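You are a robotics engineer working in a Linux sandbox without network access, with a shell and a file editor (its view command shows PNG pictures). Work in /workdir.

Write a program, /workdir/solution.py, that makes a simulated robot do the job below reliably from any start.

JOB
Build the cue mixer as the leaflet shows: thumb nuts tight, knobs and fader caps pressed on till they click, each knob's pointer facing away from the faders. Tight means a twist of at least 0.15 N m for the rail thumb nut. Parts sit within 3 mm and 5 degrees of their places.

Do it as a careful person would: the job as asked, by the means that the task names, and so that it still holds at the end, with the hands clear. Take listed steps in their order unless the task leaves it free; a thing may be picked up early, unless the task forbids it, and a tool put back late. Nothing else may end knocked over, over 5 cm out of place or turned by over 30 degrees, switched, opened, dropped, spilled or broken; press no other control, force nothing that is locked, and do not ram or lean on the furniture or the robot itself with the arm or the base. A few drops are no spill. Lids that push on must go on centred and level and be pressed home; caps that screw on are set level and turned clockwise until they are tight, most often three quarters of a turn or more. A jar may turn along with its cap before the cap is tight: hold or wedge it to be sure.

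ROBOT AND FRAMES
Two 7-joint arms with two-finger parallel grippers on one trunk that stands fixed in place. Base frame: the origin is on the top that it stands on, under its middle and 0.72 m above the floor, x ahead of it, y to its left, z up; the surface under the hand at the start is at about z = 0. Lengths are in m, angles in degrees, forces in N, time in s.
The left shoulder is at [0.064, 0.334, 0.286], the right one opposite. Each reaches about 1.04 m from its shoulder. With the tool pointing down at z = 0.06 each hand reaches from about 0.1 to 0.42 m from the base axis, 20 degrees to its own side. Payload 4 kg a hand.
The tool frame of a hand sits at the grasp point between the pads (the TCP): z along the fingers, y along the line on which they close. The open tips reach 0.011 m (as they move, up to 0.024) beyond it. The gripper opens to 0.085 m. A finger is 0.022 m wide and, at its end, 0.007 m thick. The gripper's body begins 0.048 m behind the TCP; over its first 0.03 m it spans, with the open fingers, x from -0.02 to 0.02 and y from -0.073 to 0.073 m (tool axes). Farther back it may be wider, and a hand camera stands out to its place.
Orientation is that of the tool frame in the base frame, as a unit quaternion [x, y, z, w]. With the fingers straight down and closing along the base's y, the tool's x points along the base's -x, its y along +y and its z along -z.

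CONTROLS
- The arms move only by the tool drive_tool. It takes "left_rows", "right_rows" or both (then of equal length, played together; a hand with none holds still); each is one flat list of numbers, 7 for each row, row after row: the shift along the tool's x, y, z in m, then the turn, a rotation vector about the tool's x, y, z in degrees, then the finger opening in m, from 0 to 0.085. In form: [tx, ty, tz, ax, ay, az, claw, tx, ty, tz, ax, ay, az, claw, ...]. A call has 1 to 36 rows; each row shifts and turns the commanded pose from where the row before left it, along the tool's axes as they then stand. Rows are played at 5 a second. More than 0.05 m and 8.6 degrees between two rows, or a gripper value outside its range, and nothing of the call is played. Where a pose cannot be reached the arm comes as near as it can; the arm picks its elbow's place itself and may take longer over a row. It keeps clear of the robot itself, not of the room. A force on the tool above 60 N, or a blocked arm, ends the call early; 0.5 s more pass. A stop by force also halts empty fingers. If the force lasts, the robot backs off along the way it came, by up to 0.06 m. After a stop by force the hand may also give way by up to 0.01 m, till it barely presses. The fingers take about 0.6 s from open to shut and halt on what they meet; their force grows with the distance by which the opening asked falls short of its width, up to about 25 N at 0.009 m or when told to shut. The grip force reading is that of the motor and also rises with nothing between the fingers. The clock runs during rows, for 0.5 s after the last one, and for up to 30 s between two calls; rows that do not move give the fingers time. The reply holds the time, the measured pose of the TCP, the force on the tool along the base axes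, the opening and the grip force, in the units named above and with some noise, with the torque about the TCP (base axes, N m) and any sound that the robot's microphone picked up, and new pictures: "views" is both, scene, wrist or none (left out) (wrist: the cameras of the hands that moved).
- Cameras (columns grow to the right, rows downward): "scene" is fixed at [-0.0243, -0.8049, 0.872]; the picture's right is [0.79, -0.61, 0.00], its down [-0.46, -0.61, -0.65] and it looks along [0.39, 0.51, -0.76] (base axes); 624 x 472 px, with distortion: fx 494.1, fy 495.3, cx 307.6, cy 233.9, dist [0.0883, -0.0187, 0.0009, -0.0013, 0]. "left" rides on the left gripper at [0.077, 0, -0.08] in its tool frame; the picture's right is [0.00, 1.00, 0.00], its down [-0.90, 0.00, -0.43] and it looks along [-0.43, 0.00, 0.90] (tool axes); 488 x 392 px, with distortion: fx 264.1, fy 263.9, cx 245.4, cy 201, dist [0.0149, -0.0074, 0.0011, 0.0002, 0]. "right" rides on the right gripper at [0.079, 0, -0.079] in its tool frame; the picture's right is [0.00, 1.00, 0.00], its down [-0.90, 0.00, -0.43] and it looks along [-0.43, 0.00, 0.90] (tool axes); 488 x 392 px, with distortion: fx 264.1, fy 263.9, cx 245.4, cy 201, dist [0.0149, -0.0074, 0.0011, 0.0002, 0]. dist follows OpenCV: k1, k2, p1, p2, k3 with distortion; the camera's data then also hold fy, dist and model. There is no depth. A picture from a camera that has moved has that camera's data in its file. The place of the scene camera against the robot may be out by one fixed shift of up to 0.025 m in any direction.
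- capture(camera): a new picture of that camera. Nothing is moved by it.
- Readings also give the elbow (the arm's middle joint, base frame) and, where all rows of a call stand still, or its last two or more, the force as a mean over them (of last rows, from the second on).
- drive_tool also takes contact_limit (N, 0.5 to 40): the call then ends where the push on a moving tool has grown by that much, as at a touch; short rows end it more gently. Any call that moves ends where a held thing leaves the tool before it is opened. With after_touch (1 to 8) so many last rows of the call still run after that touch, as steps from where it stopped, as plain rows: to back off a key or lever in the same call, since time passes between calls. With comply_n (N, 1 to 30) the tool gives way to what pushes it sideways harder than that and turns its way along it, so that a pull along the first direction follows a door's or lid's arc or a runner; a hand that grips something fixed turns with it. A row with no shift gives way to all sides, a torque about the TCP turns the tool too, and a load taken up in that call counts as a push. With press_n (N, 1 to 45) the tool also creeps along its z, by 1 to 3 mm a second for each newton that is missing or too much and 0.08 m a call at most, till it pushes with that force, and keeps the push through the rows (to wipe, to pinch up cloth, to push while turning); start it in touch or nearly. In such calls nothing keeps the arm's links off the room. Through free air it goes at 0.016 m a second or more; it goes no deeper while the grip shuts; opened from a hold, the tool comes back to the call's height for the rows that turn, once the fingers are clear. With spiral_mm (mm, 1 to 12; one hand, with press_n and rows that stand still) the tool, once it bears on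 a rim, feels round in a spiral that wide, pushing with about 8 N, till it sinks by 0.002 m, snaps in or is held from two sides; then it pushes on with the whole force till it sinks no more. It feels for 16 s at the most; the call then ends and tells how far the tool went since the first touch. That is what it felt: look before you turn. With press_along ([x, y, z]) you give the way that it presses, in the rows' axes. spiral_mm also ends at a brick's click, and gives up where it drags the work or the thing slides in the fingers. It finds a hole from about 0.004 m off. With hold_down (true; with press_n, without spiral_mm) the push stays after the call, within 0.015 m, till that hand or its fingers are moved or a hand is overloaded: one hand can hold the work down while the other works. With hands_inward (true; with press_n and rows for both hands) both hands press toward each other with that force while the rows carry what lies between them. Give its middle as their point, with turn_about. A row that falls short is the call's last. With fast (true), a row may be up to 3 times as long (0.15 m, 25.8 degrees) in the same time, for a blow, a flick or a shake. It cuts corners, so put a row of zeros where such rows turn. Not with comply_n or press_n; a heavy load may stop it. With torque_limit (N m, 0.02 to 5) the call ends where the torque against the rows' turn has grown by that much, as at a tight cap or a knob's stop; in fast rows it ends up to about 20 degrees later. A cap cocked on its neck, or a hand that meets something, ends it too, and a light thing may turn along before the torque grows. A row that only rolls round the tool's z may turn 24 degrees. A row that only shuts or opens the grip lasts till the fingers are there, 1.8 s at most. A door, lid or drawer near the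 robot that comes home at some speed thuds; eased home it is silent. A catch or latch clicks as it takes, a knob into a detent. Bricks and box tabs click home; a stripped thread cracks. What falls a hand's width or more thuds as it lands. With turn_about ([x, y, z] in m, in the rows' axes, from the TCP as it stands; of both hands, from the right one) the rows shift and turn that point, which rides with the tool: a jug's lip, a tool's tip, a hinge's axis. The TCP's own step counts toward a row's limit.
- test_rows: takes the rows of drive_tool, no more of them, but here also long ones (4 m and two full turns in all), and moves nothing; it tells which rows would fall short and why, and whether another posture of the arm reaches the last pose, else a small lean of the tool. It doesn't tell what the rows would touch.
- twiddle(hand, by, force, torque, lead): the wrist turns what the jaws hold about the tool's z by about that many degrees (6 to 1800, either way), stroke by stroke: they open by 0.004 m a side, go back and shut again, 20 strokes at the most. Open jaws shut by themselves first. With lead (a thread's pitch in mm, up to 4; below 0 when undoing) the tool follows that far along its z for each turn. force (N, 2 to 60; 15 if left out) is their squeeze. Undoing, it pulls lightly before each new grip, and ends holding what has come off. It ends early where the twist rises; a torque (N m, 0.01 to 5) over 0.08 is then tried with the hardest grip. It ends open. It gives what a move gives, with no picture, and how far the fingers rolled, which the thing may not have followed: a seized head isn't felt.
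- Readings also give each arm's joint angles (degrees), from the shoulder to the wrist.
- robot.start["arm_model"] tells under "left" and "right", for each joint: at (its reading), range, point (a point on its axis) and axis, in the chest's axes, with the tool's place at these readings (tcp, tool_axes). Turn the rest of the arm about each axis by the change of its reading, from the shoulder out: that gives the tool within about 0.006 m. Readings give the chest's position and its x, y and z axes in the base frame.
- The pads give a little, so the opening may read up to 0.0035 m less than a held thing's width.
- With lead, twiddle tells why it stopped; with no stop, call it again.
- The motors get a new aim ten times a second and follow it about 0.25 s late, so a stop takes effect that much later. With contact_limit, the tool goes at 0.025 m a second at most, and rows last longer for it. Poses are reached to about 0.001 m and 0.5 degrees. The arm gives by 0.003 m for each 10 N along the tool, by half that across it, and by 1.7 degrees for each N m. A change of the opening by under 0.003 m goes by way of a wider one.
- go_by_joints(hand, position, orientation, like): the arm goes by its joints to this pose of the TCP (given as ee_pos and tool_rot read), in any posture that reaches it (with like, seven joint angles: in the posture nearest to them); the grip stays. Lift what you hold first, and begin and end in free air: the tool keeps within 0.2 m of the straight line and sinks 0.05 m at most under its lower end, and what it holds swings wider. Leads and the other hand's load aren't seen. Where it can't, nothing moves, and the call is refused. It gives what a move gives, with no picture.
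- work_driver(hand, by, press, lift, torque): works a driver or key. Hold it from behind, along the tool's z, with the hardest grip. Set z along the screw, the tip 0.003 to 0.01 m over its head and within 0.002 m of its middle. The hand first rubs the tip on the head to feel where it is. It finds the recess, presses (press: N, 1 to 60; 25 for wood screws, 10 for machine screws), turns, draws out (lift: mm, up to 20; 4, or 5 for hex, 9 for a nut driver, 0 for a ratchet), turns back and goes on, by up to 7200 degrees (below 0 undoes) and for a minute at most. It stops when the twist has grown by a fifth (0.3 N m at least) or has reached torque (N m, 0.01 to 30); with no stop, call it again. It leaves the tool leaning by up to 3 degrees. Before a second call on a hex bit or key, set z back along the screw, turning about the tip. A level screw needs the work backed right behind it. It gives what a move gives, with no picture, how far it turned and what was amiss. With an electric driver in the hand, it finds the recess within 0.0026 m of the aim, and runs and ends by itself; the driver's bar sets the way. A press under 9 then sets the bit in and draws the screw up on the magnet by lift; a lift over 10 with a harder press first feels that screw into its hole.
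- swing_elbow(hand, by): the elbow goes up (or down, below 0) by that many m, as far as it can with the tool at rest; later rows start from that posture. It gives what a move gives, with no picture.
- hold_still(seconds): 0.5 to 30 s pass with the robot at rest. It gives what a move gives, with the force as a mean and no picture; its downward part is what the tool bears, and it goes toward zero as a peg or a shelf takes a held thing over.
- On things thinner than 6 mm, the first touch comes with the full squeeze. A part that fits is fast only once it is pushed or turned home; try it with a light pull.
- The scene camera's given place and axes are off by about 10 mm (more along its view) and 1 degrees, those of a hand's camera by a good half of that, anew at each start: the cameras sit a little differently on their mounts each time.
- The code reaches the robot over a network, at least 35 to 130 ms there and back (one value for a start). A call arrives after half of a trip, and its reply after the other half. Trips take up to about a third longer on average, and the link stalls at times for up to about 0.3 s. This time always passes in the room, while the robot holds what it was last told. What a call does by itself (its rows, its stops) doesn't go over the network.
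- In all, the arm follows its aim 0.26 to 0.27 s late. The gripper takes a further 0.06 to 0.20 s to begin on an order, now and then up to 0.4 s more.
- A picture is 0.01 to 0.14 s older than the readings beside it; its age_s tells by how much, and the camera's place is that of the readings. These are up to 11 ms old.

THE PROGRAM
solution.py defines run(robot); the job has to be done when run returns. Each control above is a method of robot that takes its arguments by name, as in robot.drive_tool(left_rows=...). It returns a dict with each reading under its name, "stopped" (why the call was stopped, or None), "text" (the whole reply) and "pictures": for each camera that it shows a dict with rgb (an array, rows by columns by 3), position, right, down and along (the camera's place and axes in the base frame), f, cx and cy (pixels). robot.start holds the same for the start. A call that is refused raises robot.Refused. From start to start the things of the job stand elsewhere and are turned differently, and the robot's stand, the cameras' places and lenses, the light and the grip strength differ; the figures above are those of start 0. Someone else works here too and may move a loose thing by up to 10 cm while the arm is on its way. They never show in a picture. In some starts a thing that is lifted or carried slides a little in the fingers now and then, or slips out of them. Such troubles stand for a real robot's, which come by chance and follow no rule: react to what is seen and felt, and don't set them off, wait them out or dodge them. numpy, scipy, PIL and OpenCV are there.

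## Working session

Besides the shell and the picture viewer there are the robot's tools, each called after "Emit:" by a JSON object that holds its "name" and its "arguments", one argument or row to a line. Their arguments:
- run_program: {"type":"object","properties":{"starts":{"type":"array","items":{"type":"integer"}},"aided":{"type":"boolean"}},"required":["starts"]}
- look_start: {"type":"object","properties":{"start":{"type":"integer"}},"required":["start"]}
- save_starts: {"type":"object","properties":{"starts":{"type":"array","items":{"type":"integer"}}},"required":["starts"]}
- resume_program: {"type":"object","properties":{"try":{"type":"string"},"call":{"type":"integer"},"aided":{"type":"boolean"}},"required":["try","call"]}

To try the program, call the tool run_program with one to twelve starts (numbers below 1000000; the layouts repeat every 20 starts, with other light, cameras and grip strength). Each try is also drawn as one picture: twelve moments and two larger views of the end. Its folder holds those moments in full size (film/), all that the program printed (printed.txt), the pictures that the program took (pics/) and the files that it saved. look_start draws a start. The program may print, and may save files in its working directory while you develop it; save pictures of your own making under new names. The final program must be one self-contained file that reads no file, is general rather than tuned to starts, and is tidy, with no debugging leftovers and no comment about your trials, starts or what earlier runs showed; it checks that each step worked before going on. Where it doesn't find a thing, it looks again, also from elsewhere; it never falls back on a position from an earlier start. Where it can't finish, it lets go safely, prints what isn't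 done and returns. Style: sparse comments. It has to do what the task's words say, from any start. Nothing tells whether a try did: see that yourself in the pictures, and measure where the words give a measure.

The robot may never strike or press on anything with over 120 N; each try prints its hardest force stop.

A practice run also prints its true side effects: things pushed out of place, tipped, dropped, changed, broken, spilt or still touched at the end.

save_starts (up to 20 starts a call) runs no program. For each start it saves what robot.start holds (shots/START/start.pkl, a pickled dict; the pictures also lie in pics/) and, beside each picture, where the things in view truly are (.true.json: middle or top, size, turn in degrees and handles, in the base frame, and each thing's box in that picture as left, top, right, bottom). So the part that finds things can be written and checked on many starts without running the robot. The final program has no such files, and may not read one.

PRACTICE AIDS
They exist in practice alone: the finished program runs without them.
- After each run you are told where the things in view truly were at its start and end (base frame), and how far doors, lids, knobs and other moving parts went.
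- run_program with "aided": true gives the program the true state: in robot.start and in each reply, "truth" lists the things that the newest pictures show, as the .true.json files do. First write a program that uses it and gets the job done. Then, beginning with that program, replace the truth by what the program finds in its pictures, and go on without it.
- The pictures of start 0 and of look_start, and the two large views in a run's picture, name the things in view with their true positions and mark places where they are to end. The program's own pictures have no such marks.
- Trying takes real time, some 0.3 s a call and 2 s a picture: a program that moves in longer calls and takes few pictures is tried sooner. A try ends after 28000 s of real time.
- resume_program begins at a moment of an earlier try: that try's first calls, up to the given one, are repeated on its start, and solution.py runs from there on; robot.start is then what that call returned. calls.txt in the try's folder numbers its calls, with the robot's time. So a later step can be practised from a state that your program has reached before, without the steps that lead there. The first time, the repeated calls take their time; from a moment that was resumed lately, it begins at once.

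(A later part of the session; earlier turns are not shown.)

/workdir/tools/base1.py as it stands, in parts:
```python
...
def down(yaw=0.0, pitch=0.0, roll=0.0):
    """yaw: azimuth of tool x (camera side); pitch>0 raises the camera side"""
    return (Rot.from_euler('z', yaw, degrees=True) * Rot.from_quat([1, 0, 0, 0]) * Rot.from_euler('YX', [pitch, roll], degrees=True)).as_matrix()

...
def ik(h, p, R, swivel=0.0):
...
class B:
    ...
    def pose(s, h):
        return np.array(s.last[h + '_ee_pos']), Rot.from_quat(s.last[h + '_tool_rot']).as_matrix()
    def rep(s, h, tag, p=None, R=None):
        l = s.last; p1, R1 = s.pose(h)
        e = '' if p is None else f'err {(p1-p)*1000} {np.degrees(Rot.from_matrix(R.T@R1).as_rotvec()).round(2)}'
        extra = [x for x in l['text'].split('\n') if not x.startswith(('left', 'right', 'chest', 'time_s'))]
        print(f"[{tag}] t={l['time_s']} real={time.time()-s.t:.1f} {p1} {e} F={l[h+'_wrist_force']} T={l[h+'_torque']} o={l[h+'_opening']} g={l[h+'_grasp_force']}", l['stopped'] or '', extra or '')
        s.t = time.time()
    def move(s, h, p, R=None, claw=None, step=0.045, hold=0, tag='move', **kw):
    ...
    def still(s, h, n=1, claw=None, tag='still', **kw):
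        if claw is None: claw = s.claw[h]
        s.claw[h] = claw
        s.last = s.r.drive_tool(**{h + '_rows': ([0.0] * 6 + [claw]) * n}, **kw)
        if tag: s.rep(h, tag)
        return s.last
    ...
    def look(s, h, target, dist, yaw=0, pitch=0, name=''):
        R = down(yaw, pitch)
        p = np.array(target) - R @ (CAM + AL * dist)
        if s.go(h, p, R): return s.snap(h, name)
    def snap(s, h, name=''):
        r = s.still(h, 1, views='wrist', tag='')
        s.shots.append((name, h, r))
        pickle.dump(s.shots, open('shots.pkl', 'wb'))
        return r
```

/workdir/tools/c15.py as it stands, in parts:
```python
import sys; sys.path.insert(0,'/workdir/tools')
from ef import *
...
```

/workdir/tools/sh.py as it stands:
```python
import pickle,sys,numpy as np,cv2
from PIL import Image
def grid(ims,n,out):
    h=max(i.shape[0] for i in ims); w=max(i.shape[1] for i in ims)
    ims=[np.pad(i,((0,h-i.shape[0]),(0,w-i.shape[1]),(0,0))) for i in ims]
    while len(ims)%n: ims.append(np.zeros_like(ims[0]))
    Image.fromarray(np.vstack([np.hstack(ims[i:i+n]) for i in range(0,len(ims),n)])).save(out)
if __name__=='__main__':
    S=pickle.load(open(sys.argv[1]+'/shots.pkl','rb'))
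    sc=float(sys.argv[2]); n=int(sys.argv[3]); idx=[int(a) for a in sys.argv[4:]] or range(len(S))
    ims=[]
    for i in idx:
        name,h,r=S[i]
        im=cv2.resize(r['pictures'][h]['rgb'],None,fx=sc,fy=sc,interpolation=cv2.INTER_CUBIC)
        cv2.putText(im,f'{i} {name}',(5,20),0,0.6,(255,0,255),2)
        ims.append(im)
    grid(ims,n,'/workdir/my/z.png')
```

View /workdir/my/z.png

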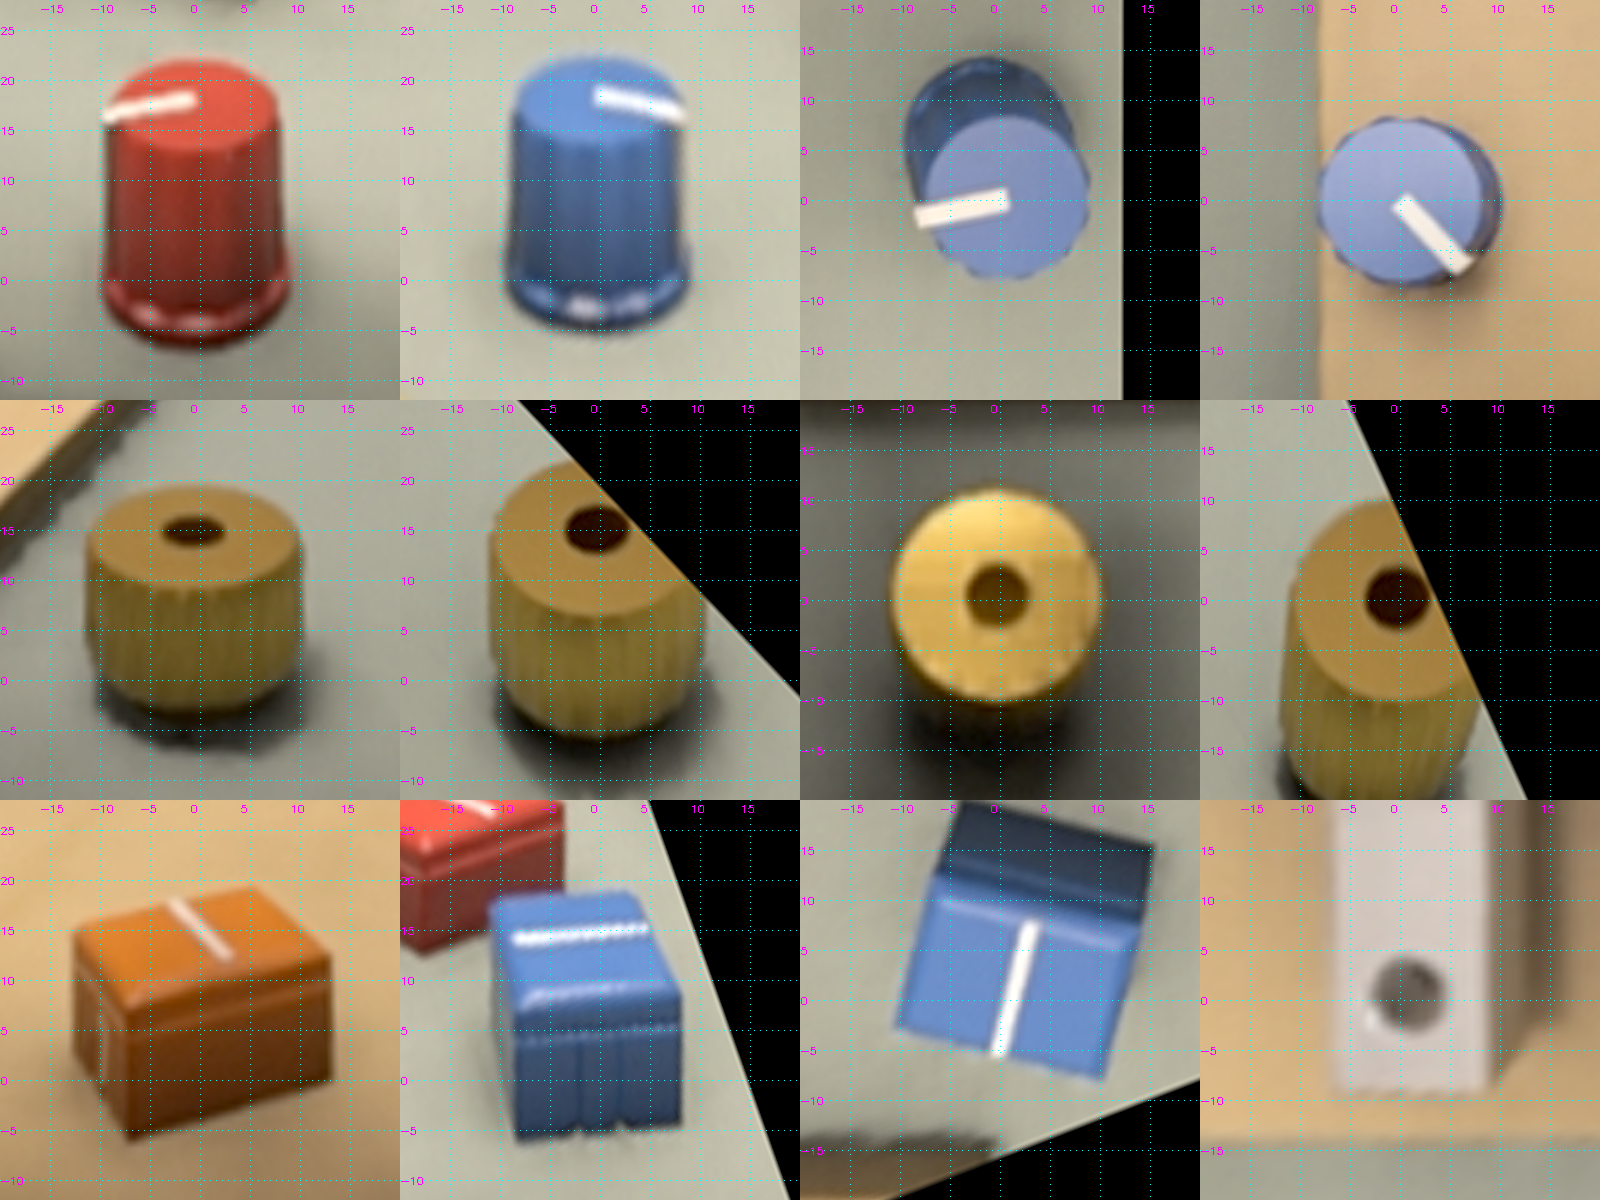

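```bash
cd /workdir; cat > tools/base2.py <<'E'
import sys; sys.path.insert(0,'/workdir/tools')
from base1 import *
def rz(a): return Rot.from_euler('z',a,degrees=True).as_matrix()
FP=np.array([0.26374,-0.08933,0]); FY=-14.83
def F(x,y,z): return FP+rz(FY)@np.array([x,y,z])/1000
class C(B):
    def __init__(s,r):
        B.__init__(s,r); s.cmd={h:s.pose(h) for h in ('left','right')}
    def rep(s,h,tag,p=None,R=None):
        l=s.last; p1,R1=s.pose(h)
        extra=[x[:230] for x in l['text'].split('\n') if not x.startswith(('left','right','chest','time_s'))]
        extra=['TOUCH' if 'changed by as much as was asked' in x and 'force' in x else x for x in extra]
        f=l.get(h+'_mean force',l[h+'_wrist_force'])
        print(f"[{tag}] {(rz(-FY)@(p1-FP)*1000).round(1)} F={(rz(-FY)@f).round(1)} T={l[h+'_torque']} o={l[h+'_opening']} g={l[h+'_grasp_force']}",*extra)
    def go(s,h,p,R,tag=''):
        assert B.go(s,h,p,R,tag); s.cmd[h]=(np.array(p,float),R)
    def mv(s,h,p,R=None,claw=None,step=0.02,hold=0,tag='',**kw):
        p0,R0=s.cmd[h]; R=R0 if R is None else R; p=np.array(p,float)
        ps=s.pose; s.pose=lambda h:(p0,R0)
        B.move(s,h,p,R,claw,step,hold,'',**kw); s.pose=ps
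        if s.last['stopped']:
            d=(p-p0)/max(np.linalg.norm(p-p0),1e-9); p=p0+d*(d@(s.pose(h)[0]-p0))
        s.cmd[h]=(p,R)
        if tag or s.last['stopped'] or 'sound' in s.last['text']: s.rep(h,tag)
    def sync(s,h): s.cmd[h]=s.pose(h)
    def up(s,h,z=0.16):
        p=s.cmd[h][0].copy(); p[2]=z; s.mv(h,p)
    def pick(s,h,p,yaw,claw=0.035,grip=0.0):
        s.go(h,[p[0],p[1],0.16],down(yaw)); s.mv(h,p,claw=claw,hold=1); s.still(h,1,claw=grip,tag='grip'); s.up(h); s.still(h,5,tag='lift'); s.snap(h,'held')
E
cat > solution.py <<'E'
import sys; sys.path.insert(0,'/workdir/tools')
from base2 import *
def run(robot):
    b = C(robot)
    b.go('right', [0.2, -0.65, 0.35], down(-60))
    h='left'
    for k,(c,yaw,z0,rel) in ((2,([.553,-.045],-14,0,0)),(3,([.35,.273],-101,.009,90)),(0,([.383,.195],-99,.009,0))):
        p=np.r_[c,z0]+rz(yaw)@[0,-.006,.031+.0243]
        b.pick(h,p,yaw+rel,0.026)
        x=-66+44*k
        b.go(h,F(x,-6,160),down(FY+rel))
        offs=[(0,0)] if k==0 else [(1.5,0),(2.5,0),(3.5,0),(-1.5,0),(-2.5,0),(0,0)] if k==3 else [(0,1.5),(0,2.5),(0,3.5),(0,-1.5),(0,-2.5),(0,0)]
        for dx,dy in offs:
            b.mv(h,F(x+dx,-6+dy,100))
            if dx==dy==0: b.snap(h,'above')
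            b.mv(h,F(x+dx,-6+dy,62),step=0.002,contact_limit=4,tag=f'in {dx} {dy}')
            if dx or dy: b.up(h,0.1)
        for f in (5,12,25): b.still(h,8,press_n=f,tag=f'press{f}')
        b.sync(h)
        b.still(h,1,claw=0.026); b.up(h); b.snap(h,'placed')
    b.go('left', [0.2, 0.65, 0.35], down(60))
E
```

```text
(no output)
```

Emit:
{"name": "run_program", "arguments": {
  "starts": [15],
  "aided": true
}}

```text
start 15: the program ran to its end; ended at 170 s after 80 calls; force stops 0; side effects: none; picture: runs/008_start15/film.png
truly, at the start (base frame, m): mixer frame middle [0.264, -0.089, 0.03], turned -15.0 degrees; vocal strip middle [0.383, 0.195, 0.031], turned -99.0 degrees; guitar strip middle [0.365, 0.414, 0.027], turned -141.0 degrees; drum strip middle [0.553, -0.045, 0.022], turned -14.0 degrees; master strip middle [0.35, 0.273, 0.031], turned -101.0 degrees; clamp rail middle [0.434, -0.405, 0.021], turned -90.0 degrees; clamp rail middle [0.474, -0.405, 0.021], turned -90.0 degrees; rail thumb nut middle [0.406, -0.593, 0.008], turned -71.0 degrees; rail thumb nut middle [0.274, -0.561, 0.008], turned -63.0 degrees; rail thumb nut middle [0.188, -0.417, 0.008], turned -16.0 degrees; rail thumb nut middle [0.292, -0.449, 0.017], turned 148.0 degrees; vocal knob middle [0.462, -0.143, 0.009], turned 39.0 degrees; guitar knob middle [0.541, -0.188, 0.009], turned 102.0 degrees; drum knob middle [0.234, -0.251, 0.009], turned -79.0 degrees; vocal knob middle [0.161, -0.252, 0.009], turned 89.0 degrees; guitar knob middle [0.262, -0.49, 0.018], turned -137.0 degrees
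truly, at the end (base frame, m): mixer frame middle [0.264, -0.089, 0.03], turned -15.0 degrees; vocal strip middle [0.2, -0.072, 0.034], turned -15.0 degrees; guitar strip middle [0.365, 0.414, 0.027], turned -141.0 degrees; drum strip middle [0.285, -0.095, 0.034], turned -15.0 degrees; master strip middle [0.328, -0.107, 0.034], turned -15.0 degrees; clamp rail middle [0.434, -0.405, 0.021], turned -90.0 degrees; clamp rail middle [0.474, -0.405, 0.021], turned -90.0 degrees; rail thumb nut middle [0.406, -0.593, 0.008], turned -71.0 degrees; rail thumb nut middle [0.274, -0.561, 0.008], turned -63.0 degrees; rail thumb nut middle [0.188, -0.417, 0.008], turned -16.0 degrees; rail thumb nut middle [0.292, -0.449, 0.017], turned 148.0 degrees; vocal knob middle [0.462, -0.143, 0.009], turned 39.0 degrees; drum knob middle [0.234, -0.251, 0.009], turned -79.0 degrees; vocal knob middle [0.161, -0.252, 0.009], turned 89.0 degrees; guitar knob middle [0.262, -0.49, 0.018], turned -137.0 degrees; drum knob middle [0.335, -0.482, 0.018], turned 71.0 degrees
n 0 1.5] [21.6 -5.6 77.8] F=[-0.7 -2.1 -1.3] T=[-0.1, 0.05, -0.02] o=0.0122 g=41.7 TOUCH
[in 0 2.5] [21.6 -4.5 90.6] F=[ 0.  -2.  -1.1] T=[-0.11, 0.02, -0.01] o=0.0122 g=41.9 TOUCH
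[in 0 3.5] [21.8 -3.4 92.1] F=[ 0.2 -1.5 -0.5] T=[-0.03, 0.02, -0.05] o=0.0122 g=41.7 TOUCH
[in 0 -1.5] [21.9 -6.6 89.7] F=[ 0.2 -1.2 -1.9] T=[-0.05, 0.0, -0.02] o=0.0122 g=42.2 TOUCH
[in 0 -2.5] [21.6 -7.8 90.7] F=[-0.1  1.7  0.1] T=[0.0, 0.04, -0.02] o=0.0122 g=42.4 TOUCH
[in 0 0] [21.5 -6.1 68.8] F=[-1.6 -0.  -1.6] T=[-0.02, -0.02, 0.0] o=0.0122 g=42.5 TOUCH
[press5] [21.7 -6.3 68.6] F=[-0.9  0.7  3.1] T=[0.15, -0.03, 0.0] o=0.0122 g=42.1
[press12] [21.7 -6.3 68.6] F=[-2.3  2.7  9.6] T=[0.21, 0.03, -0.03] o=0.0122 g=41.7
[press25] [21.6 -6.4 68.6] F=[-5.1  6.1 22.6] T=[0.25, 0.1, -0.04] o=0.0122 g=41.9
[still] [21.6 -6.4 68.6] F=[-0.1  0.   0.2] T=[0.02, -0.02, 0.03] o=0.0264 g=0.1
[grip] [-15.8 372.   64.4] F=[0.1 0.1 0. ] T=[-0.01, 0.0, -0.01] o=0.0141 g=41.9
[lift] [-15.7 371.2 159.8] F=[ 0.2 -0.1 -1.9] T=[0.0, 0.02, 0.01] o=0.0141 g=41.7
[in 1.5 0] [66.7 -5.8 73. ] F=[-0.1 -0.5 -2.2] T=[-0.04, 0.05, -0.01] o=0.0141 g=41.9 TOUCH
[in 2.5 0] [69.1 -5.9 91.7] F=[-1.8 -0.2 -0.5] T=[0.04, -0.01, 0.03] o=0.0141 g=41.8 TOUCH
[in 3.5 0] [68.6 -6.  91.4] F=[ 0.2  0.5 -0.8] T=[-0.05, 0.02, 0.04] o=0.0141 g=42.0 TOUCH
[in -1.5 0] [65.4 -5.8 67.8] F=[ 1.4 -0.3 -2.4] T=[-0.07, -0.03, 0.0] o=0.0141 g=42.1 TOUCH
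[in -2.5 0] [65.2 -5.9 77.7] F=[ 3.8  0.3 -2.9] T=[-0.07, -0.12, -0.01] o=0.0141 g=41.8 TOUCH
[in 0 0] [65.8 -6.3 67.8] F=[-0.5  0.4 -0.9] T=[0.01, -0.01, 0.0] o=0.0141 g=41.9 TOUCH
[press5] [66.  -6.5 67.6] F=[-0.5  0.6  3.2] T=[0.09, 0.06, 0.1] o=0.0141 g=42.1
[press12] [66.  -6.6 67.6] F=[-1.5  2.2  9.9] T=[0.23, 0.0, 0.06] o=0.0141 g=42.0
[press25] [66.  -6.6 67.5] F=[-4.4  5.2 22.4] T=[0.24, 0.1, 0.05] o=0.0141 g=41.5
[still] [66.2 -6.7 67.5] F=[-0.1  0.   0.1] T=[0.0, -0.03, 0.0] o=0.0264 g=0.1
[grip] [ 35.1 305.7  64.2] F=[0.4 0.4 0.5] T=[0.02, -0.06, 0.03] o=0.012 g=42.1
[lift] [ 36.  306.  160.7] F=[-0.   0.1 -1.6] T=[0.02, 0.0, 0.01] o=0.012 g=41.7
[in 0 0] [-66.5  -6.2  67.4] F=[ 0.5  0.1 -1.7] T=[0.01, -0.01, 0.01] o=0.012 g=41.8 TOUCH
[press5] [-66.2  -6.2  67.1] F=[-0.8  1.   3.4] T=[0.18, -0.06, 0.04] o=0.012 g=41.7
[press12] [-66.2  -6.2  67.1] F=[-1.7  2.4  9.5] T=[0.16, 0.0, -0.03] o=0.012 g=42.1
[press25] [-66.2  -6.2  67. ] F=[-3.7  4.9 22.2] T=[0.16, 0.05, 0.03] o=0.012 g=42.2
[still] [-66.2  -6.5  67.2] F=[ 0.1 -0.6  0.3] T=[-0.01, 0.0, 0.01] o=0.0261 g=0.1
```

```bash
cd /workdir; head -16 runs/008_start15/printed.txt;  python3 tools/sh.py runs/008_start15 0.8 3
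```

```text
[grip] [267.5 110.7  54.4] F=[-0.1 -0.   0.2] T=[0.12, -0.02, -0.03] o=0.0122 g=42.4
[lift] [268.1 110.8 159.7] F=[ 0.1 -0.1 -1.7] T=[-0.03, 0.0, -0.03] o=0.0122 g=41.6
[in 0 1.5] [21.6 -5.6 77.8] F=[-0.7 -2.1 -1.3] T=[-0.1, 0.05, -0.02] o=0.0122 g=41.7 TOUCH
[in 0 2.5] [21.6 -4.5 90.6] F=[ 0.  -2.  -1.1] T=[-0.11, 0.02, -0.01] o=0.0122 g=41.9 TOUCH
[in 0 3.5] [21.8 -3.4 92.1] F=[ 0.2 -1.5 -0.5] T=[-0.03, 0.02, -0.05] o=0.0122 g=41.7 TOUCH
[in 0 -1.5] [21.9 -6.6 89.7] F=[ 0.2 -1.2 -1.9] T=[-0.05, 0.0, -0.02] o=0.0122 g=42.2 TOUCH
[in 0 -2.5] [21.6 -7.8 90.7] F=[-0.1  1.7  0.1] T=[0.0, 0.04, -0.02] o=0.0122 g=42.4 TOUCH
[in 0 0] [21.5 -6.1 68.8] F=[-1.6 -0.  -1.6] T=[-0.02, -0.02, 0.0] o=0.0122 g=42.5 TOUCH
[press5] [21.7 -6.3 68.6] F=[-0.9  0.7  3.1] T=[0.15, -0.03, 0.0] o=0.0122 g=42.1
[press12] [21.7 -6.3 68.6] F=[-2.3  2.7  9.6] T=[0.21, 0.03, -0.03] o=0.0122 g=41.7
[press25] [21.6 -6.4 68.6] F=[-5.1  6.1 22.6] T=[0.25, 0.1, -0.04] o=0.0122 g=41.9
[still] [21.6 -6.4 68.6] F=[-0.1  0.   0.2] T=[0.02, -0.02, 0.03] o=0.0264 g=0.1
[grip] [-15.8 372.   64.4] F=[0.1 0.1 0. ] T=[-0.01, 0.0, -0.01] o=0.0141 g=41.9
[lift] [-15.7 371.2 159.8] F=[ 0.2 -0.1 -1.9] T=[0.0, 0.02, 0.01] o=0.0141 g=41.7
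[in 1.5 0] [66.7 -5.8 73. ] F=[-0.1 -0.5 -2.2] T=[-0.04, 0.05, -0.01] o=0.0141 g=41.9 TOUCH
[in 2.5 0] [69.1 -5.9 91.7] F=[-1.8 -0.2 -0.5] T=[0.04, -0.01, 0.03] o=0.0141 g=41.8 TOUCH
```

View /workdir/my/z.png

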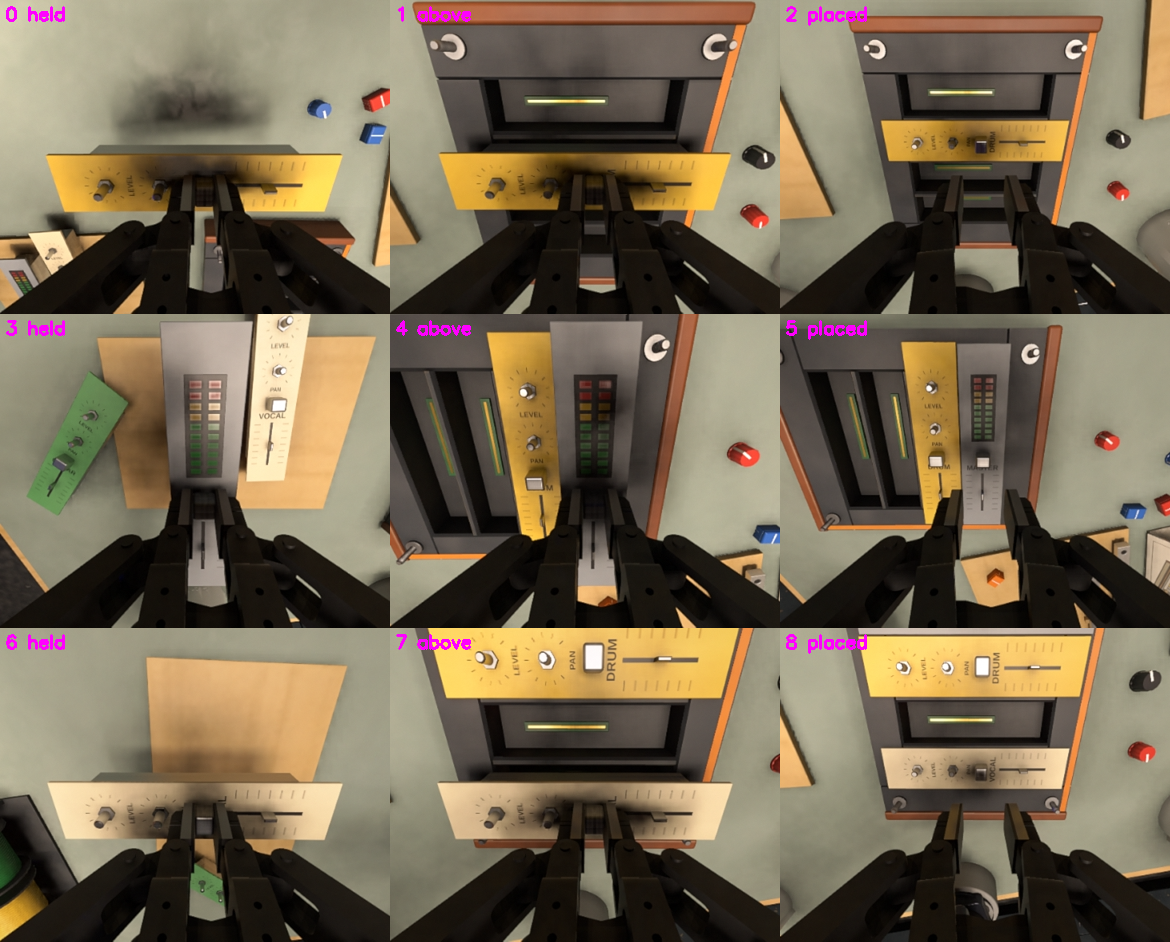

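```bash
cd /workdir; cat > solution.py <<'E'
import sys; sys.path.insert(0,'/workdir/tools')
from base2 import *
def run(robot):
    b = C(robot)
    h='left'
    p=np.r_[.365,.414,.006]+rz(-141)@[0,-.006,.031+.0243]
    b.pick(h,p,-141+180,0.03)
    b.go(h,F(-22,-6,160),down(FY+180)); b.mv(h,F(-22,-6,96)); b.still(h,10,press_n=10,spiral_mm=4,tag='spiral'); b.sync(h)
    b.still(h,1,claw=0.026); b.up(h)
    b.go('left', [0.3, 0.35, 0.25], down(-60))
    h='right'
    for x,y in ((.434,82),(.474,-82)):
        b.pick(h,[x,-.405,.0185+.0243],-90,0.028)
        if y>0:
            b.go(h,[.35,-.2,.2],down(0)); b.look('left',[.35,-.2,.18],.25,-90,-40+180-180 if False else 100) if False else None
        b.go(h,F(0,y,160),down(FY)); b.mv(h,F(0,y,95)); b.snap(h,'above')
        for dx,dy in ([(1.5,0),(2.5,0),(0,1.5),(0,2.5),(0,0)] if y>0 else [(0,0)]):
            b.mv(h,F(dx,y+dy,92))
            b.mv(h,F(dx,y+dy,60),step=0.002,contact_limit=4,tag=f'in {dx} {dy}')
            if dx or dy: b.up(h,0.092)
        b.still(h,8,press_n=8,tag='press'); b.sync(h)
        b.still(h,1,claw=0.026); b.up(h); b.snap(h,'placed')
    b.pick(h,[.274,-.561,.004+.0243],-45,0.035)
    b.go(h,F(104,82,160),down(FY+45)); b.mv(h,F(104,82,92)); b.snap(h,'above')
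    b.mv(h,F(104,82,70),step=0.001,contact_limit=3,tag='nut')
    b.still(h,8,press_n=6,tag='press'); b.snap(h,'on')
    for i in range(3):
        b.last=robot.twiddle(hand=h,by=720,lead=1.0,torque=0.2); b.rep(h,'tw'); print(b.last['time_s'],b.last['text'].split('\n')[0],[k for k in b.last if not k.startswith(('left','right'))]); b.claw[h]=b.last[h+'_opening']; b.snap(h,'tw')
        print([t for t in b.last['truth'] if 'nut' in t['name'] and t['centre'][2]>.03])
    b.sync(h); b.up(h); b.snap(h,'placed')
E
```

```text
(no output)
```

Emit:
{"name": "resume_program", "arguments": {
  "try": "008_start15",
  "call": 80,
  "aided": true
}}

```text
start 15: the program ran to its end; ended at 463 s after 75 calls; force stops 0; side effects: none; picture: runs/009_start15/film.png
truly, at the start (base frame, m): mixer frame middle [0.264, -0.089, 0.03], turned -15.0 degrees; vocal strip middle [0.383, 0.195, 0.031], turned -99.0 degrees; guitar strip middle [0.365, 0.414, 0.027], turned -141.0 degrees; drum strip middle [0.553, -0.045, 0.022], turned -14.0 degrees; master strip middle [0.35, 0.273, 0.031], turned -101.0 degrees; clamp rail middle [0.434, -0.405, 0.021], turned -90.0 degrees; clamp rail middle [0.474, -0.405, 0.021], turned -90.0 degrees; rail thumb nut middle [0.406, -0.593, 0.008], turned -71.0 degrees; rail thumb nut middle [0.274, -0.561, 0.008], turned -63.0 degrees; rail thumb nut middle [0.188, -0.417, 0.008], turned -16.0 degrees; rail thumb nut middle [0.292, -0.449, 0.017], turned 148.0 degrees; vocal knob middle [0.462, -0.143, 0.009], turned 39.0 degrees; guitar knob middle [0.541, -0.188, 0.009], turned 102.0 degrees; drum knob middle [0.234, -0.251, 0.009], turned -79.0 degrees; vocal knob middle [0.161, -0.252, 0.009], turned 89.0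 degrees; guitar knob middle [0.262, -0.49, 0.018], turned -137.0 degrees
truly, at the end (base frame, m): mixer frame middle [0.263, -0.089, 0.03], turned -15.0 degrees; vocal strip middle [0.2, -0.072, 0.034], turned -15.0 degrees; guitar strip middle [0.242, -0.083, 0.034], turned -15.0 degrees; drum strip middle [0.285, -0.094, 0.034], turned -15.0 degrees; master strip middle [0.328, -0.107, 0.034], turned -15.0 degrees; clamp rail middle [0.285, -0.01, 0.046], turned -15.0 degrees; clamp rail middle [0.242, -0.168, 0.046], turned -15.0 degrees; rail thumb nut middle [0.406, -0.593, 0.008], turned -71.0 degrees; rail thumb nut middle [0.385, -0.037, 0.057], turned 14.0 degrees; rail thumb nut middle [0.188, -0.417, 0.008], turned -16.0 degrees; rail thumb nut middle [0.292, -0.449, 0.017], turned 148.0 degrees; vocal knob middle [0.462, -0.143, 0.009], turned 39.0 degrees; guitar knob middle [0.541, -0.188, 0.009], turned 102.0 degrees; drum knob middle [0.234, -0.251, 0.009], turned -79.0 degrees; vocal knob middle [0.161, -0.252, 0.009], turned 89.0 degrees; guitar knob middle [0.262, -0.49, 0.018], turned -137.0 degrees
 0.1, -0.02] o=0.016 g=41.7 TOUCH
[in 2.5 0] [ 2.8 81.9 86.2] F=[ 0.1 -0.5  0. ] T=[0.0, -0.01, 0.03] o=0.016 g=42.0 TOUCH
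[in 0 1.5] [-0.1 82.9 84.9] F=[0.1 0.1 0. ] T=[0.01, 0.0, 0.0] o=0.016 g=42.0 TOUCH
[in 0 2.5] [ 0.4 84.4 86.2] F=[-0.1  0.1 -0.7] T=[0.01, -0.06, 0.02] o=0.016 g=41.6 TOUCH
[in 0 0] [-0.4 82.3 68.3] F=[-0.7 -0.3  1.4] T=[0.04, 0.29, 0.03] o=0.016 g=41.9 TOUCH
[press] [-0.3 82.4 68.2] F=[-0.6 -1.4  6.2] T=[-0.01, 0.27, 0.16] o=0.016 g=42.1
[still] [-0.2 82.3 68.1] F=[-0.   0.   0.1] T=[0.01, -0.03, 0.0] o=0.026 g=0.0
[grip] [ 284.7 -251.7   43.2] F=[0.  0.1 0.6] T=[-0.02, 0.03, 0.02] o=0.0161 g=42.3
[lift] [ 284.5 -250.5  159.8] F=[ 0.  -0.4 -0.9] T=[0.01, 0.0, 0.05] o=0.0161 g=42.2
[in 0 0] [ -0.1 -81.9  68.2] F=[ 0.4  0.  -0.4] T=[0.05, 0.13, -0.01] o=0.0161 g=41.8 TOUCH
[press] [ -0.2 -81.8  68.1] F=[-0.2 -0.7  6.4] T=[-0.13, -0.28, -0.08] o=0.0161 g=42.0
[still] [ -0.2 -81.8  68. ] F=[ 0.4 -0.2  0. ] T=[-0.01, 0.02, 0.0] o=0.0262 g=0.1
[grip] [ 131.5 -452.7   27.5] F=[-0.2 -0.   0.1] T=[-0.01, -0.02, 0.0] o=0.0219 g=42.0
[lift] [ 130.6 -453.2  159.5] F=[ 0.  -0.2 -0.3] T=[0.0, -0.03, 0.0] o=0.0219 g=42.3
[nut] [104.2  82.1  83.5] F=[ 0.3  0.5 -0.3] T=[0.0, 0.0, -0.02] o=0.0219 g=41.8 TOUCH
[press] [104.2  82.   83.5] F=[-0.4 -1.4  5.4] T=[-0.01, 0.01, -0.03] o=0.0219 g=41.7
[tw] [103.9  81.4  81.9] F=[ 0.2  0.  -0.5] T=[0.0, 0.03, -0.05] o=0.0325 g=0.0 fingers rolled: 720.0 strokes: 5
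343.4 time_s: 343.4 ['stopped', 'text', 'time_s', 'chest position', 'chest axes', 'fingers rolled', 'strokes', 'truth', 'pictures']
[{'name': 'rail thumb nut', 'centre': [0.385, -0.037, 0.061], 'size': [0.022, 0.022, 0.015], 'yaw': 13.0, 'tilt': 0, 'foot_top_z': [0.054, 0.069]}]
[tw] [103.9  82.1  80.2] F=[ 0.1  0.1 -0.2] T=[-0.03, 0.01, -0.01] o=0.0325 g=0.0 fingers rolled: 720.0 strokes: 5
401.5 time_s: 401.5 ['stopped', 'text', 'time_s', 'chest position', 'chest axes', 'fingers rolled', 'strokes', 'truth', 'pictures']
[{'name': 'rail thumb nut', 'centre': [0.385, -0.037, 0.059], 'size': [0.022, 0.022, 0.015], 'yaw': 13.0, 'tilt': 0, 'foot_top_z': [0.052, 0.067]}]
[tw] [103.2  81.8  79.1] F=[-0.1  0.1  0. ] T=[0.02, -0.01, 0.0] o=0.0325 g=0.0 fingers rolled: 720.0 strokes: 5
459.8 time_s: 459.8 ['stopped', 'text', 'time_s', 'chest position', 'chest axes', 'fingers rolled', 'strokes', 'truth', 'pictures']
[{'name': 'rail thumb nut', 'centre': [0.385, -0.037, 0.057], 'size': [0.022, 0.022, 0.015], 'yaw': 14.0, 'tilt': 0, 'foot_top_z': [0.05, 0.065]}]
```

```bash
cd /workdir; d=$(ls -d runs/009*); head -c 3000 $d/printed.txt;  python3 tools/sh.py $d 0.8 4
```

```text
[grip] [-34.7 517.   64.9] F=[-1.2 -0.8 12.1] T=[-0.09, -0.02, 0.02] o=0.0123 g=42.1
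[lift] [-35.4 516.4 160. ] F=[ 0.4  0.  -1.5] T=[0.02, 0.04, 0.02] o=0.012 g=41.7
[spiral] [-22.1  -5.9  73.6] F=[-1.3  0.2  2.2] T=[0.02, -0.01, 0.0] o=0.012 g=41.8 the left tool went since the first touch: [0.0009, 0.0004, -0.0205] stopped in row 10 (left hand): it sank and bears again, or is held from two sides; the commanded pose is now the measured one
[still] [-22.   -6.   73.7] F=[-0.   0.  -0.3] T=[0.01, 0.01, 0.0] o=0.0263 g=0.1
[grip] [ 244.8 -260.8   43.2] F=[-0.2  0.  -0. ] T=[0.0, 0.01, 0.0] o=0.016 g=41.7
[lift] [ 244.6 -261.9  160.3] F=[-0.1 -0.  -0.8] T=[0.02, 0.02, 0.0] o=0.016 g=42.0
[in 1.5 0] [ 1.6 81.9 86.3] F=[ 0.6  0.5 -1.2] T=[0.02, 0.1, -0.02] o=0.016 g=41.7 TOUCH
[in 2.5 0] [ 2.8 81.9 86.2] F=[ 0.1 -0.5  0. ] T=[0.0, -0.01, 0.03] o=0.016 g=42.0 TOUCH
[in 0 1.5] [-0.1 82.9 84.9] F=[0.1 0.1 0. ] T=[0.01, 0.0, 0.0] o=0.016 g=42.0 TOUCH
[in 0 2.5] [ 0.4 84.4 86.2] F=[-0.1  0.1 -0.7] T=[0.01, -0.06, 0.02] o=0.016 g=41.6 TOUCH
[in 0 0] [-0.4 82.3 68.3] F=[-0.7 -0.3  1.4] T=[0.04, 0.29, 0.03] o=0.016 g=41.9 TOUCH
[press] [-0.3 82.4 68.2] F=[-0.6 -1.4  6.2] T=[-0.01, 0.27, 0.16] o=0.016 g=42.1
[still] [-0.2 82.3 68.1] F=[-0.   0.   0.1] T=[0.01, -0.03, 0.0] o=0.026 g=0.0
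[grip] [ 284.7 -251.7   43.2] F=[0.  0.1 0.6] T=[-0.02, 0.03, 0.02] o=0.0161 g=42.3
[lift] [ 284.5 -250.5  159.8] F=[ 0.  -0.4 -0.9] T=[0.01, 0.0, 0.05] o=0.0161 g=42.2
[in 0 0] [ -0.1 -81.9  68.2] F=[ 0.4  0.  -0.4] T=[0.05, 0.13, -0.01] o=0.0161 g=41.8 TOUCH
[press] [ -0.2 -81.8  68.1] F=[-0.2 -0.7  6.4] T=[-0.13, -0.28, -0.08] o=0.0161 g=42.0
[still] [ -0.2 -81.8  68. ] F=[ 0.4 -0.2  0. ] T=[-0.01, 0.02, 0.0] o=0.0262 g=0.1
[grip] [ 131.5 -452.7   27.5] F=[-0.2 -0.   0.1] T=[-0.01, -0.02, 0.0] o=0.0219 g=42.0
[lift] [ 130.6 -453.2  159.5] F=[ 0.  -0.2 -0.3] T=[0.0, -0.03, 0.0] o=0.0219 g=42.3
[nut] [104.2  82.1  83.5] F=[ 0.3  0.5 -0.3] T=[0.0, 0.0, -0.02] o=0.0219 g=41.8 TOUCH
[press] [104.2  82.   83.5] F=[-0.4 -1.4  5.4] T=[-0.01, 0.01, -0.03] o=0.0219 g=41.7
[tw] [103.9  81.4  81.9] F=[ 0.2  0.  -0.5] T=[0.0, 0.03, -0.05] o=0.0325 g=0.0 fingers rolled: 720.0 strokes: 5
343.4 time_s: 343.4 ['stopped', 'text', 'time_s', 'chest position', 'chest axes', 'fingers rolled', 'strokes', 'truth', 'pictures']
[{'name': 'rail thumb nut', 'centre': [0.385, -0.037, 0.061], 'size': [0.022, 0.022, 0.015], 'yaw': 13.0, 'tilt': 0, 'foot_top_z': [0.054, 0.069]}]
[tw] [103.9  82.1  80.2] F=[ 0.1  0.1 -0.2] T=[-0.03, 0.01, -0.01] o=0.0325 g=0.0 fingers rolled: 720.0 strokes: 5
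401.5 time_s: 401.5 ['stopped', 'text', 'time_s', 'chest position', 'chest axes', 'fingers rolled', 'strokes', 'truth', 'pictures']
[{'name': 'rail thumb nut', 'centre': [0.385, -0.037, 0.059], 'size': [0.022, 0.022, 0.015], 'yaw': 13.0, 'tilt': 0, 'foot_top_z': [0.052, 0.067]}]
[tw] [103.2  81.8  79.1] F=[-0.1  0.1  0. ] T=[0.02, -0.01, 0.0] o=0.0325 g=0.0 fingers rolled: 720.0 strokes: 5
459.8 time_s: 459.8 ['stopped'
```

View /workdir/my/z.png

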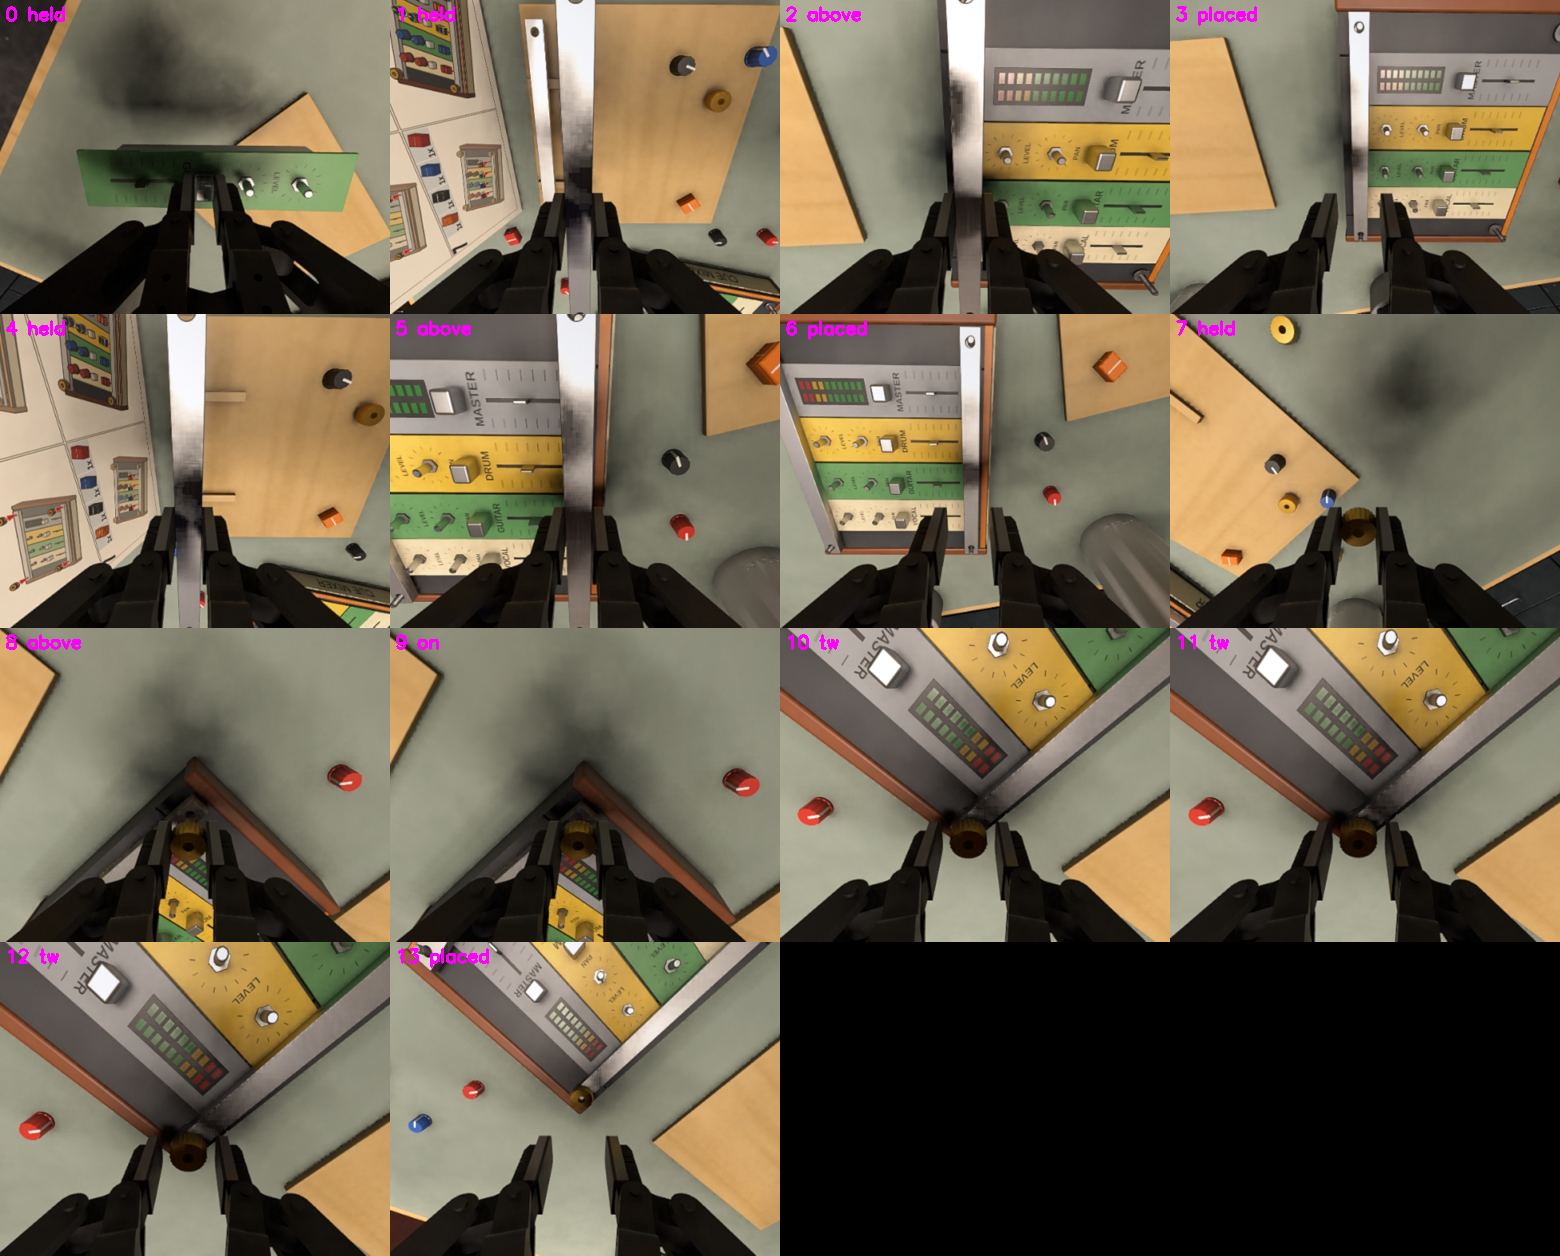

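```bash
cd /workdir; tail -4 runs/009_start15/calls.txt; cat > solution.py <<'E'
import sys; sys.path.insert(0,'/workdir/tools')
from base2 import *
def run(robot):
    b = C(robot); h='right'; b.claw[h]=0.032
    def tr(n):
        b.snap(h,n); print('   ',[((rz(-FY)@(t['centre']-FP)*1000).round(1),round(t['yaw']-FY),t['tilt']) for t in b.last['truth'] if n in t['name'] and t['centre'][2]>.03])
    b.mv(h,F(104,82,78.5))
    for i in range(2):
        b.last=robot.twiddle(hand=h,by=720,lead=1.0,torque=0.2); b.rep(h,'tw'); print(b.last['time_s'],{k:v for k,v in b.last.items() if not k.startswith(('left','right','text','chest','truth'))}); tr('nut')
    b.sync(h); b.up(h)
    b.pick(h,[.406,-.593,.004+.0243],-45,0.035)
    q=ik(h,F(-104,82,160),down(0)); yaw=0+(q[6]*0); print(q)
    az=q[0]; yaw=az+150
    b.go(h,F(-104,82,160),down(yaw))
    for dx,dy in [(1,0),(2,0),(3,0),(0,0)]:
        b.mv(h,F(-104+dx,82+dy,92))
        b.mv(h,F(-104+dx,82+dy,70),step=0.001,contact_limit=3,tag=f'in {dx} {dy}')
        if dx or dy: b.up(h,0.092)
    for i in range(10):
        t0=b.last['time_s']; r0=time.time()
        b.last=robot.drive_tool(right_rows=[0,0,0,0,0,23,0.0]*13,press_n=3,torque_limit=0.12); b.rep(h,'turn'); print(b.last['time_s']-t0,time.time()-r0,b.last['right_joint angles'])
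        if b.last['stopped']: break
        b.last=robot.drive_tool(right_rows=[0]*6+[.032]+[0,0,0,0,0,-23,0.032]*13+[0]*7); b.rep(h,'back'); print(b.last['time_s']-t0,time.time()-r0)
    b.claw[h]=0
    tr('nut')
    for i in range(6):
        b.last=robot.drive_tool(right_rows=[0,0,0,0,0,2,0.0]*20,torque_limit=0.22); b.rep(h,'turn'); print(b.last['right_joint angles'][6]); tr('nut')
        if b.last['stopped']: break
    b.sync(h); b.still(h,1,claw=0.032); b.up(h)
    for (c,yaw,x,y) in (([.462,-.143,0],39,-66,57),([.541,-.188,0],102,-22,57)):
        b.pick(h,np.array(c)+[0,0,.005+.0243],yaw,0.032)
        b.go(h,F(x,y,160),down(FY+90))
        for dx,dy in ([(1,0),(2,0),(3,0),(0,0)] if x==-22 else [(0,0)]):
            b.mv(h,F(x+dx,y+dy,90))
            b.mv(h,F(x+dx,y+dy,66),step=0.001,contact_limit=3,tag=f'knob {dx} {dy}')
            if dx or dy: b.up(h,0.09)
        for f in (5,10,15,20,25): b.still(h,6,press_n=f,tag=f'press{f}')
        print({k:v for k,v in b.last.items() if not k.startswith(('left','right','text','chest','truth'))})
        b.sync(h); b.still(h,1,claw=0.028); b.up(h,.12); tr('knob'); b.up(h)
    b.pick(h,[.4957,-.2516,.003+.0243],-14,0.03)
    b.go(h,F(-22,-47,160),down(FY+90)); x,y=-22,-47
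    for dx,dy in [(2,0),(1,0),(0,2),(0,0)]:
        b.mv(h,F(x+dx,y+dy,85))
        b.mv(h,F(x+dx,y+dy,62),step=0.001,contact_limit=3,tag=f'cap {dx} {dy}')
        if dx or dy: b.up(h,0.085)
    for f in (5,10,15,20,25): b.still(h,6,press_n=f,tag=f'press{f}')
    b.sync(h); b.still(h,1,claw=0.028); b.up(h,.12); tr('cap')
E
```

```text
152 459.8 s twiddle
153 460.5 s drive_tool
154 462.1 s drive_tool
155 462.9 s drive_tool
```

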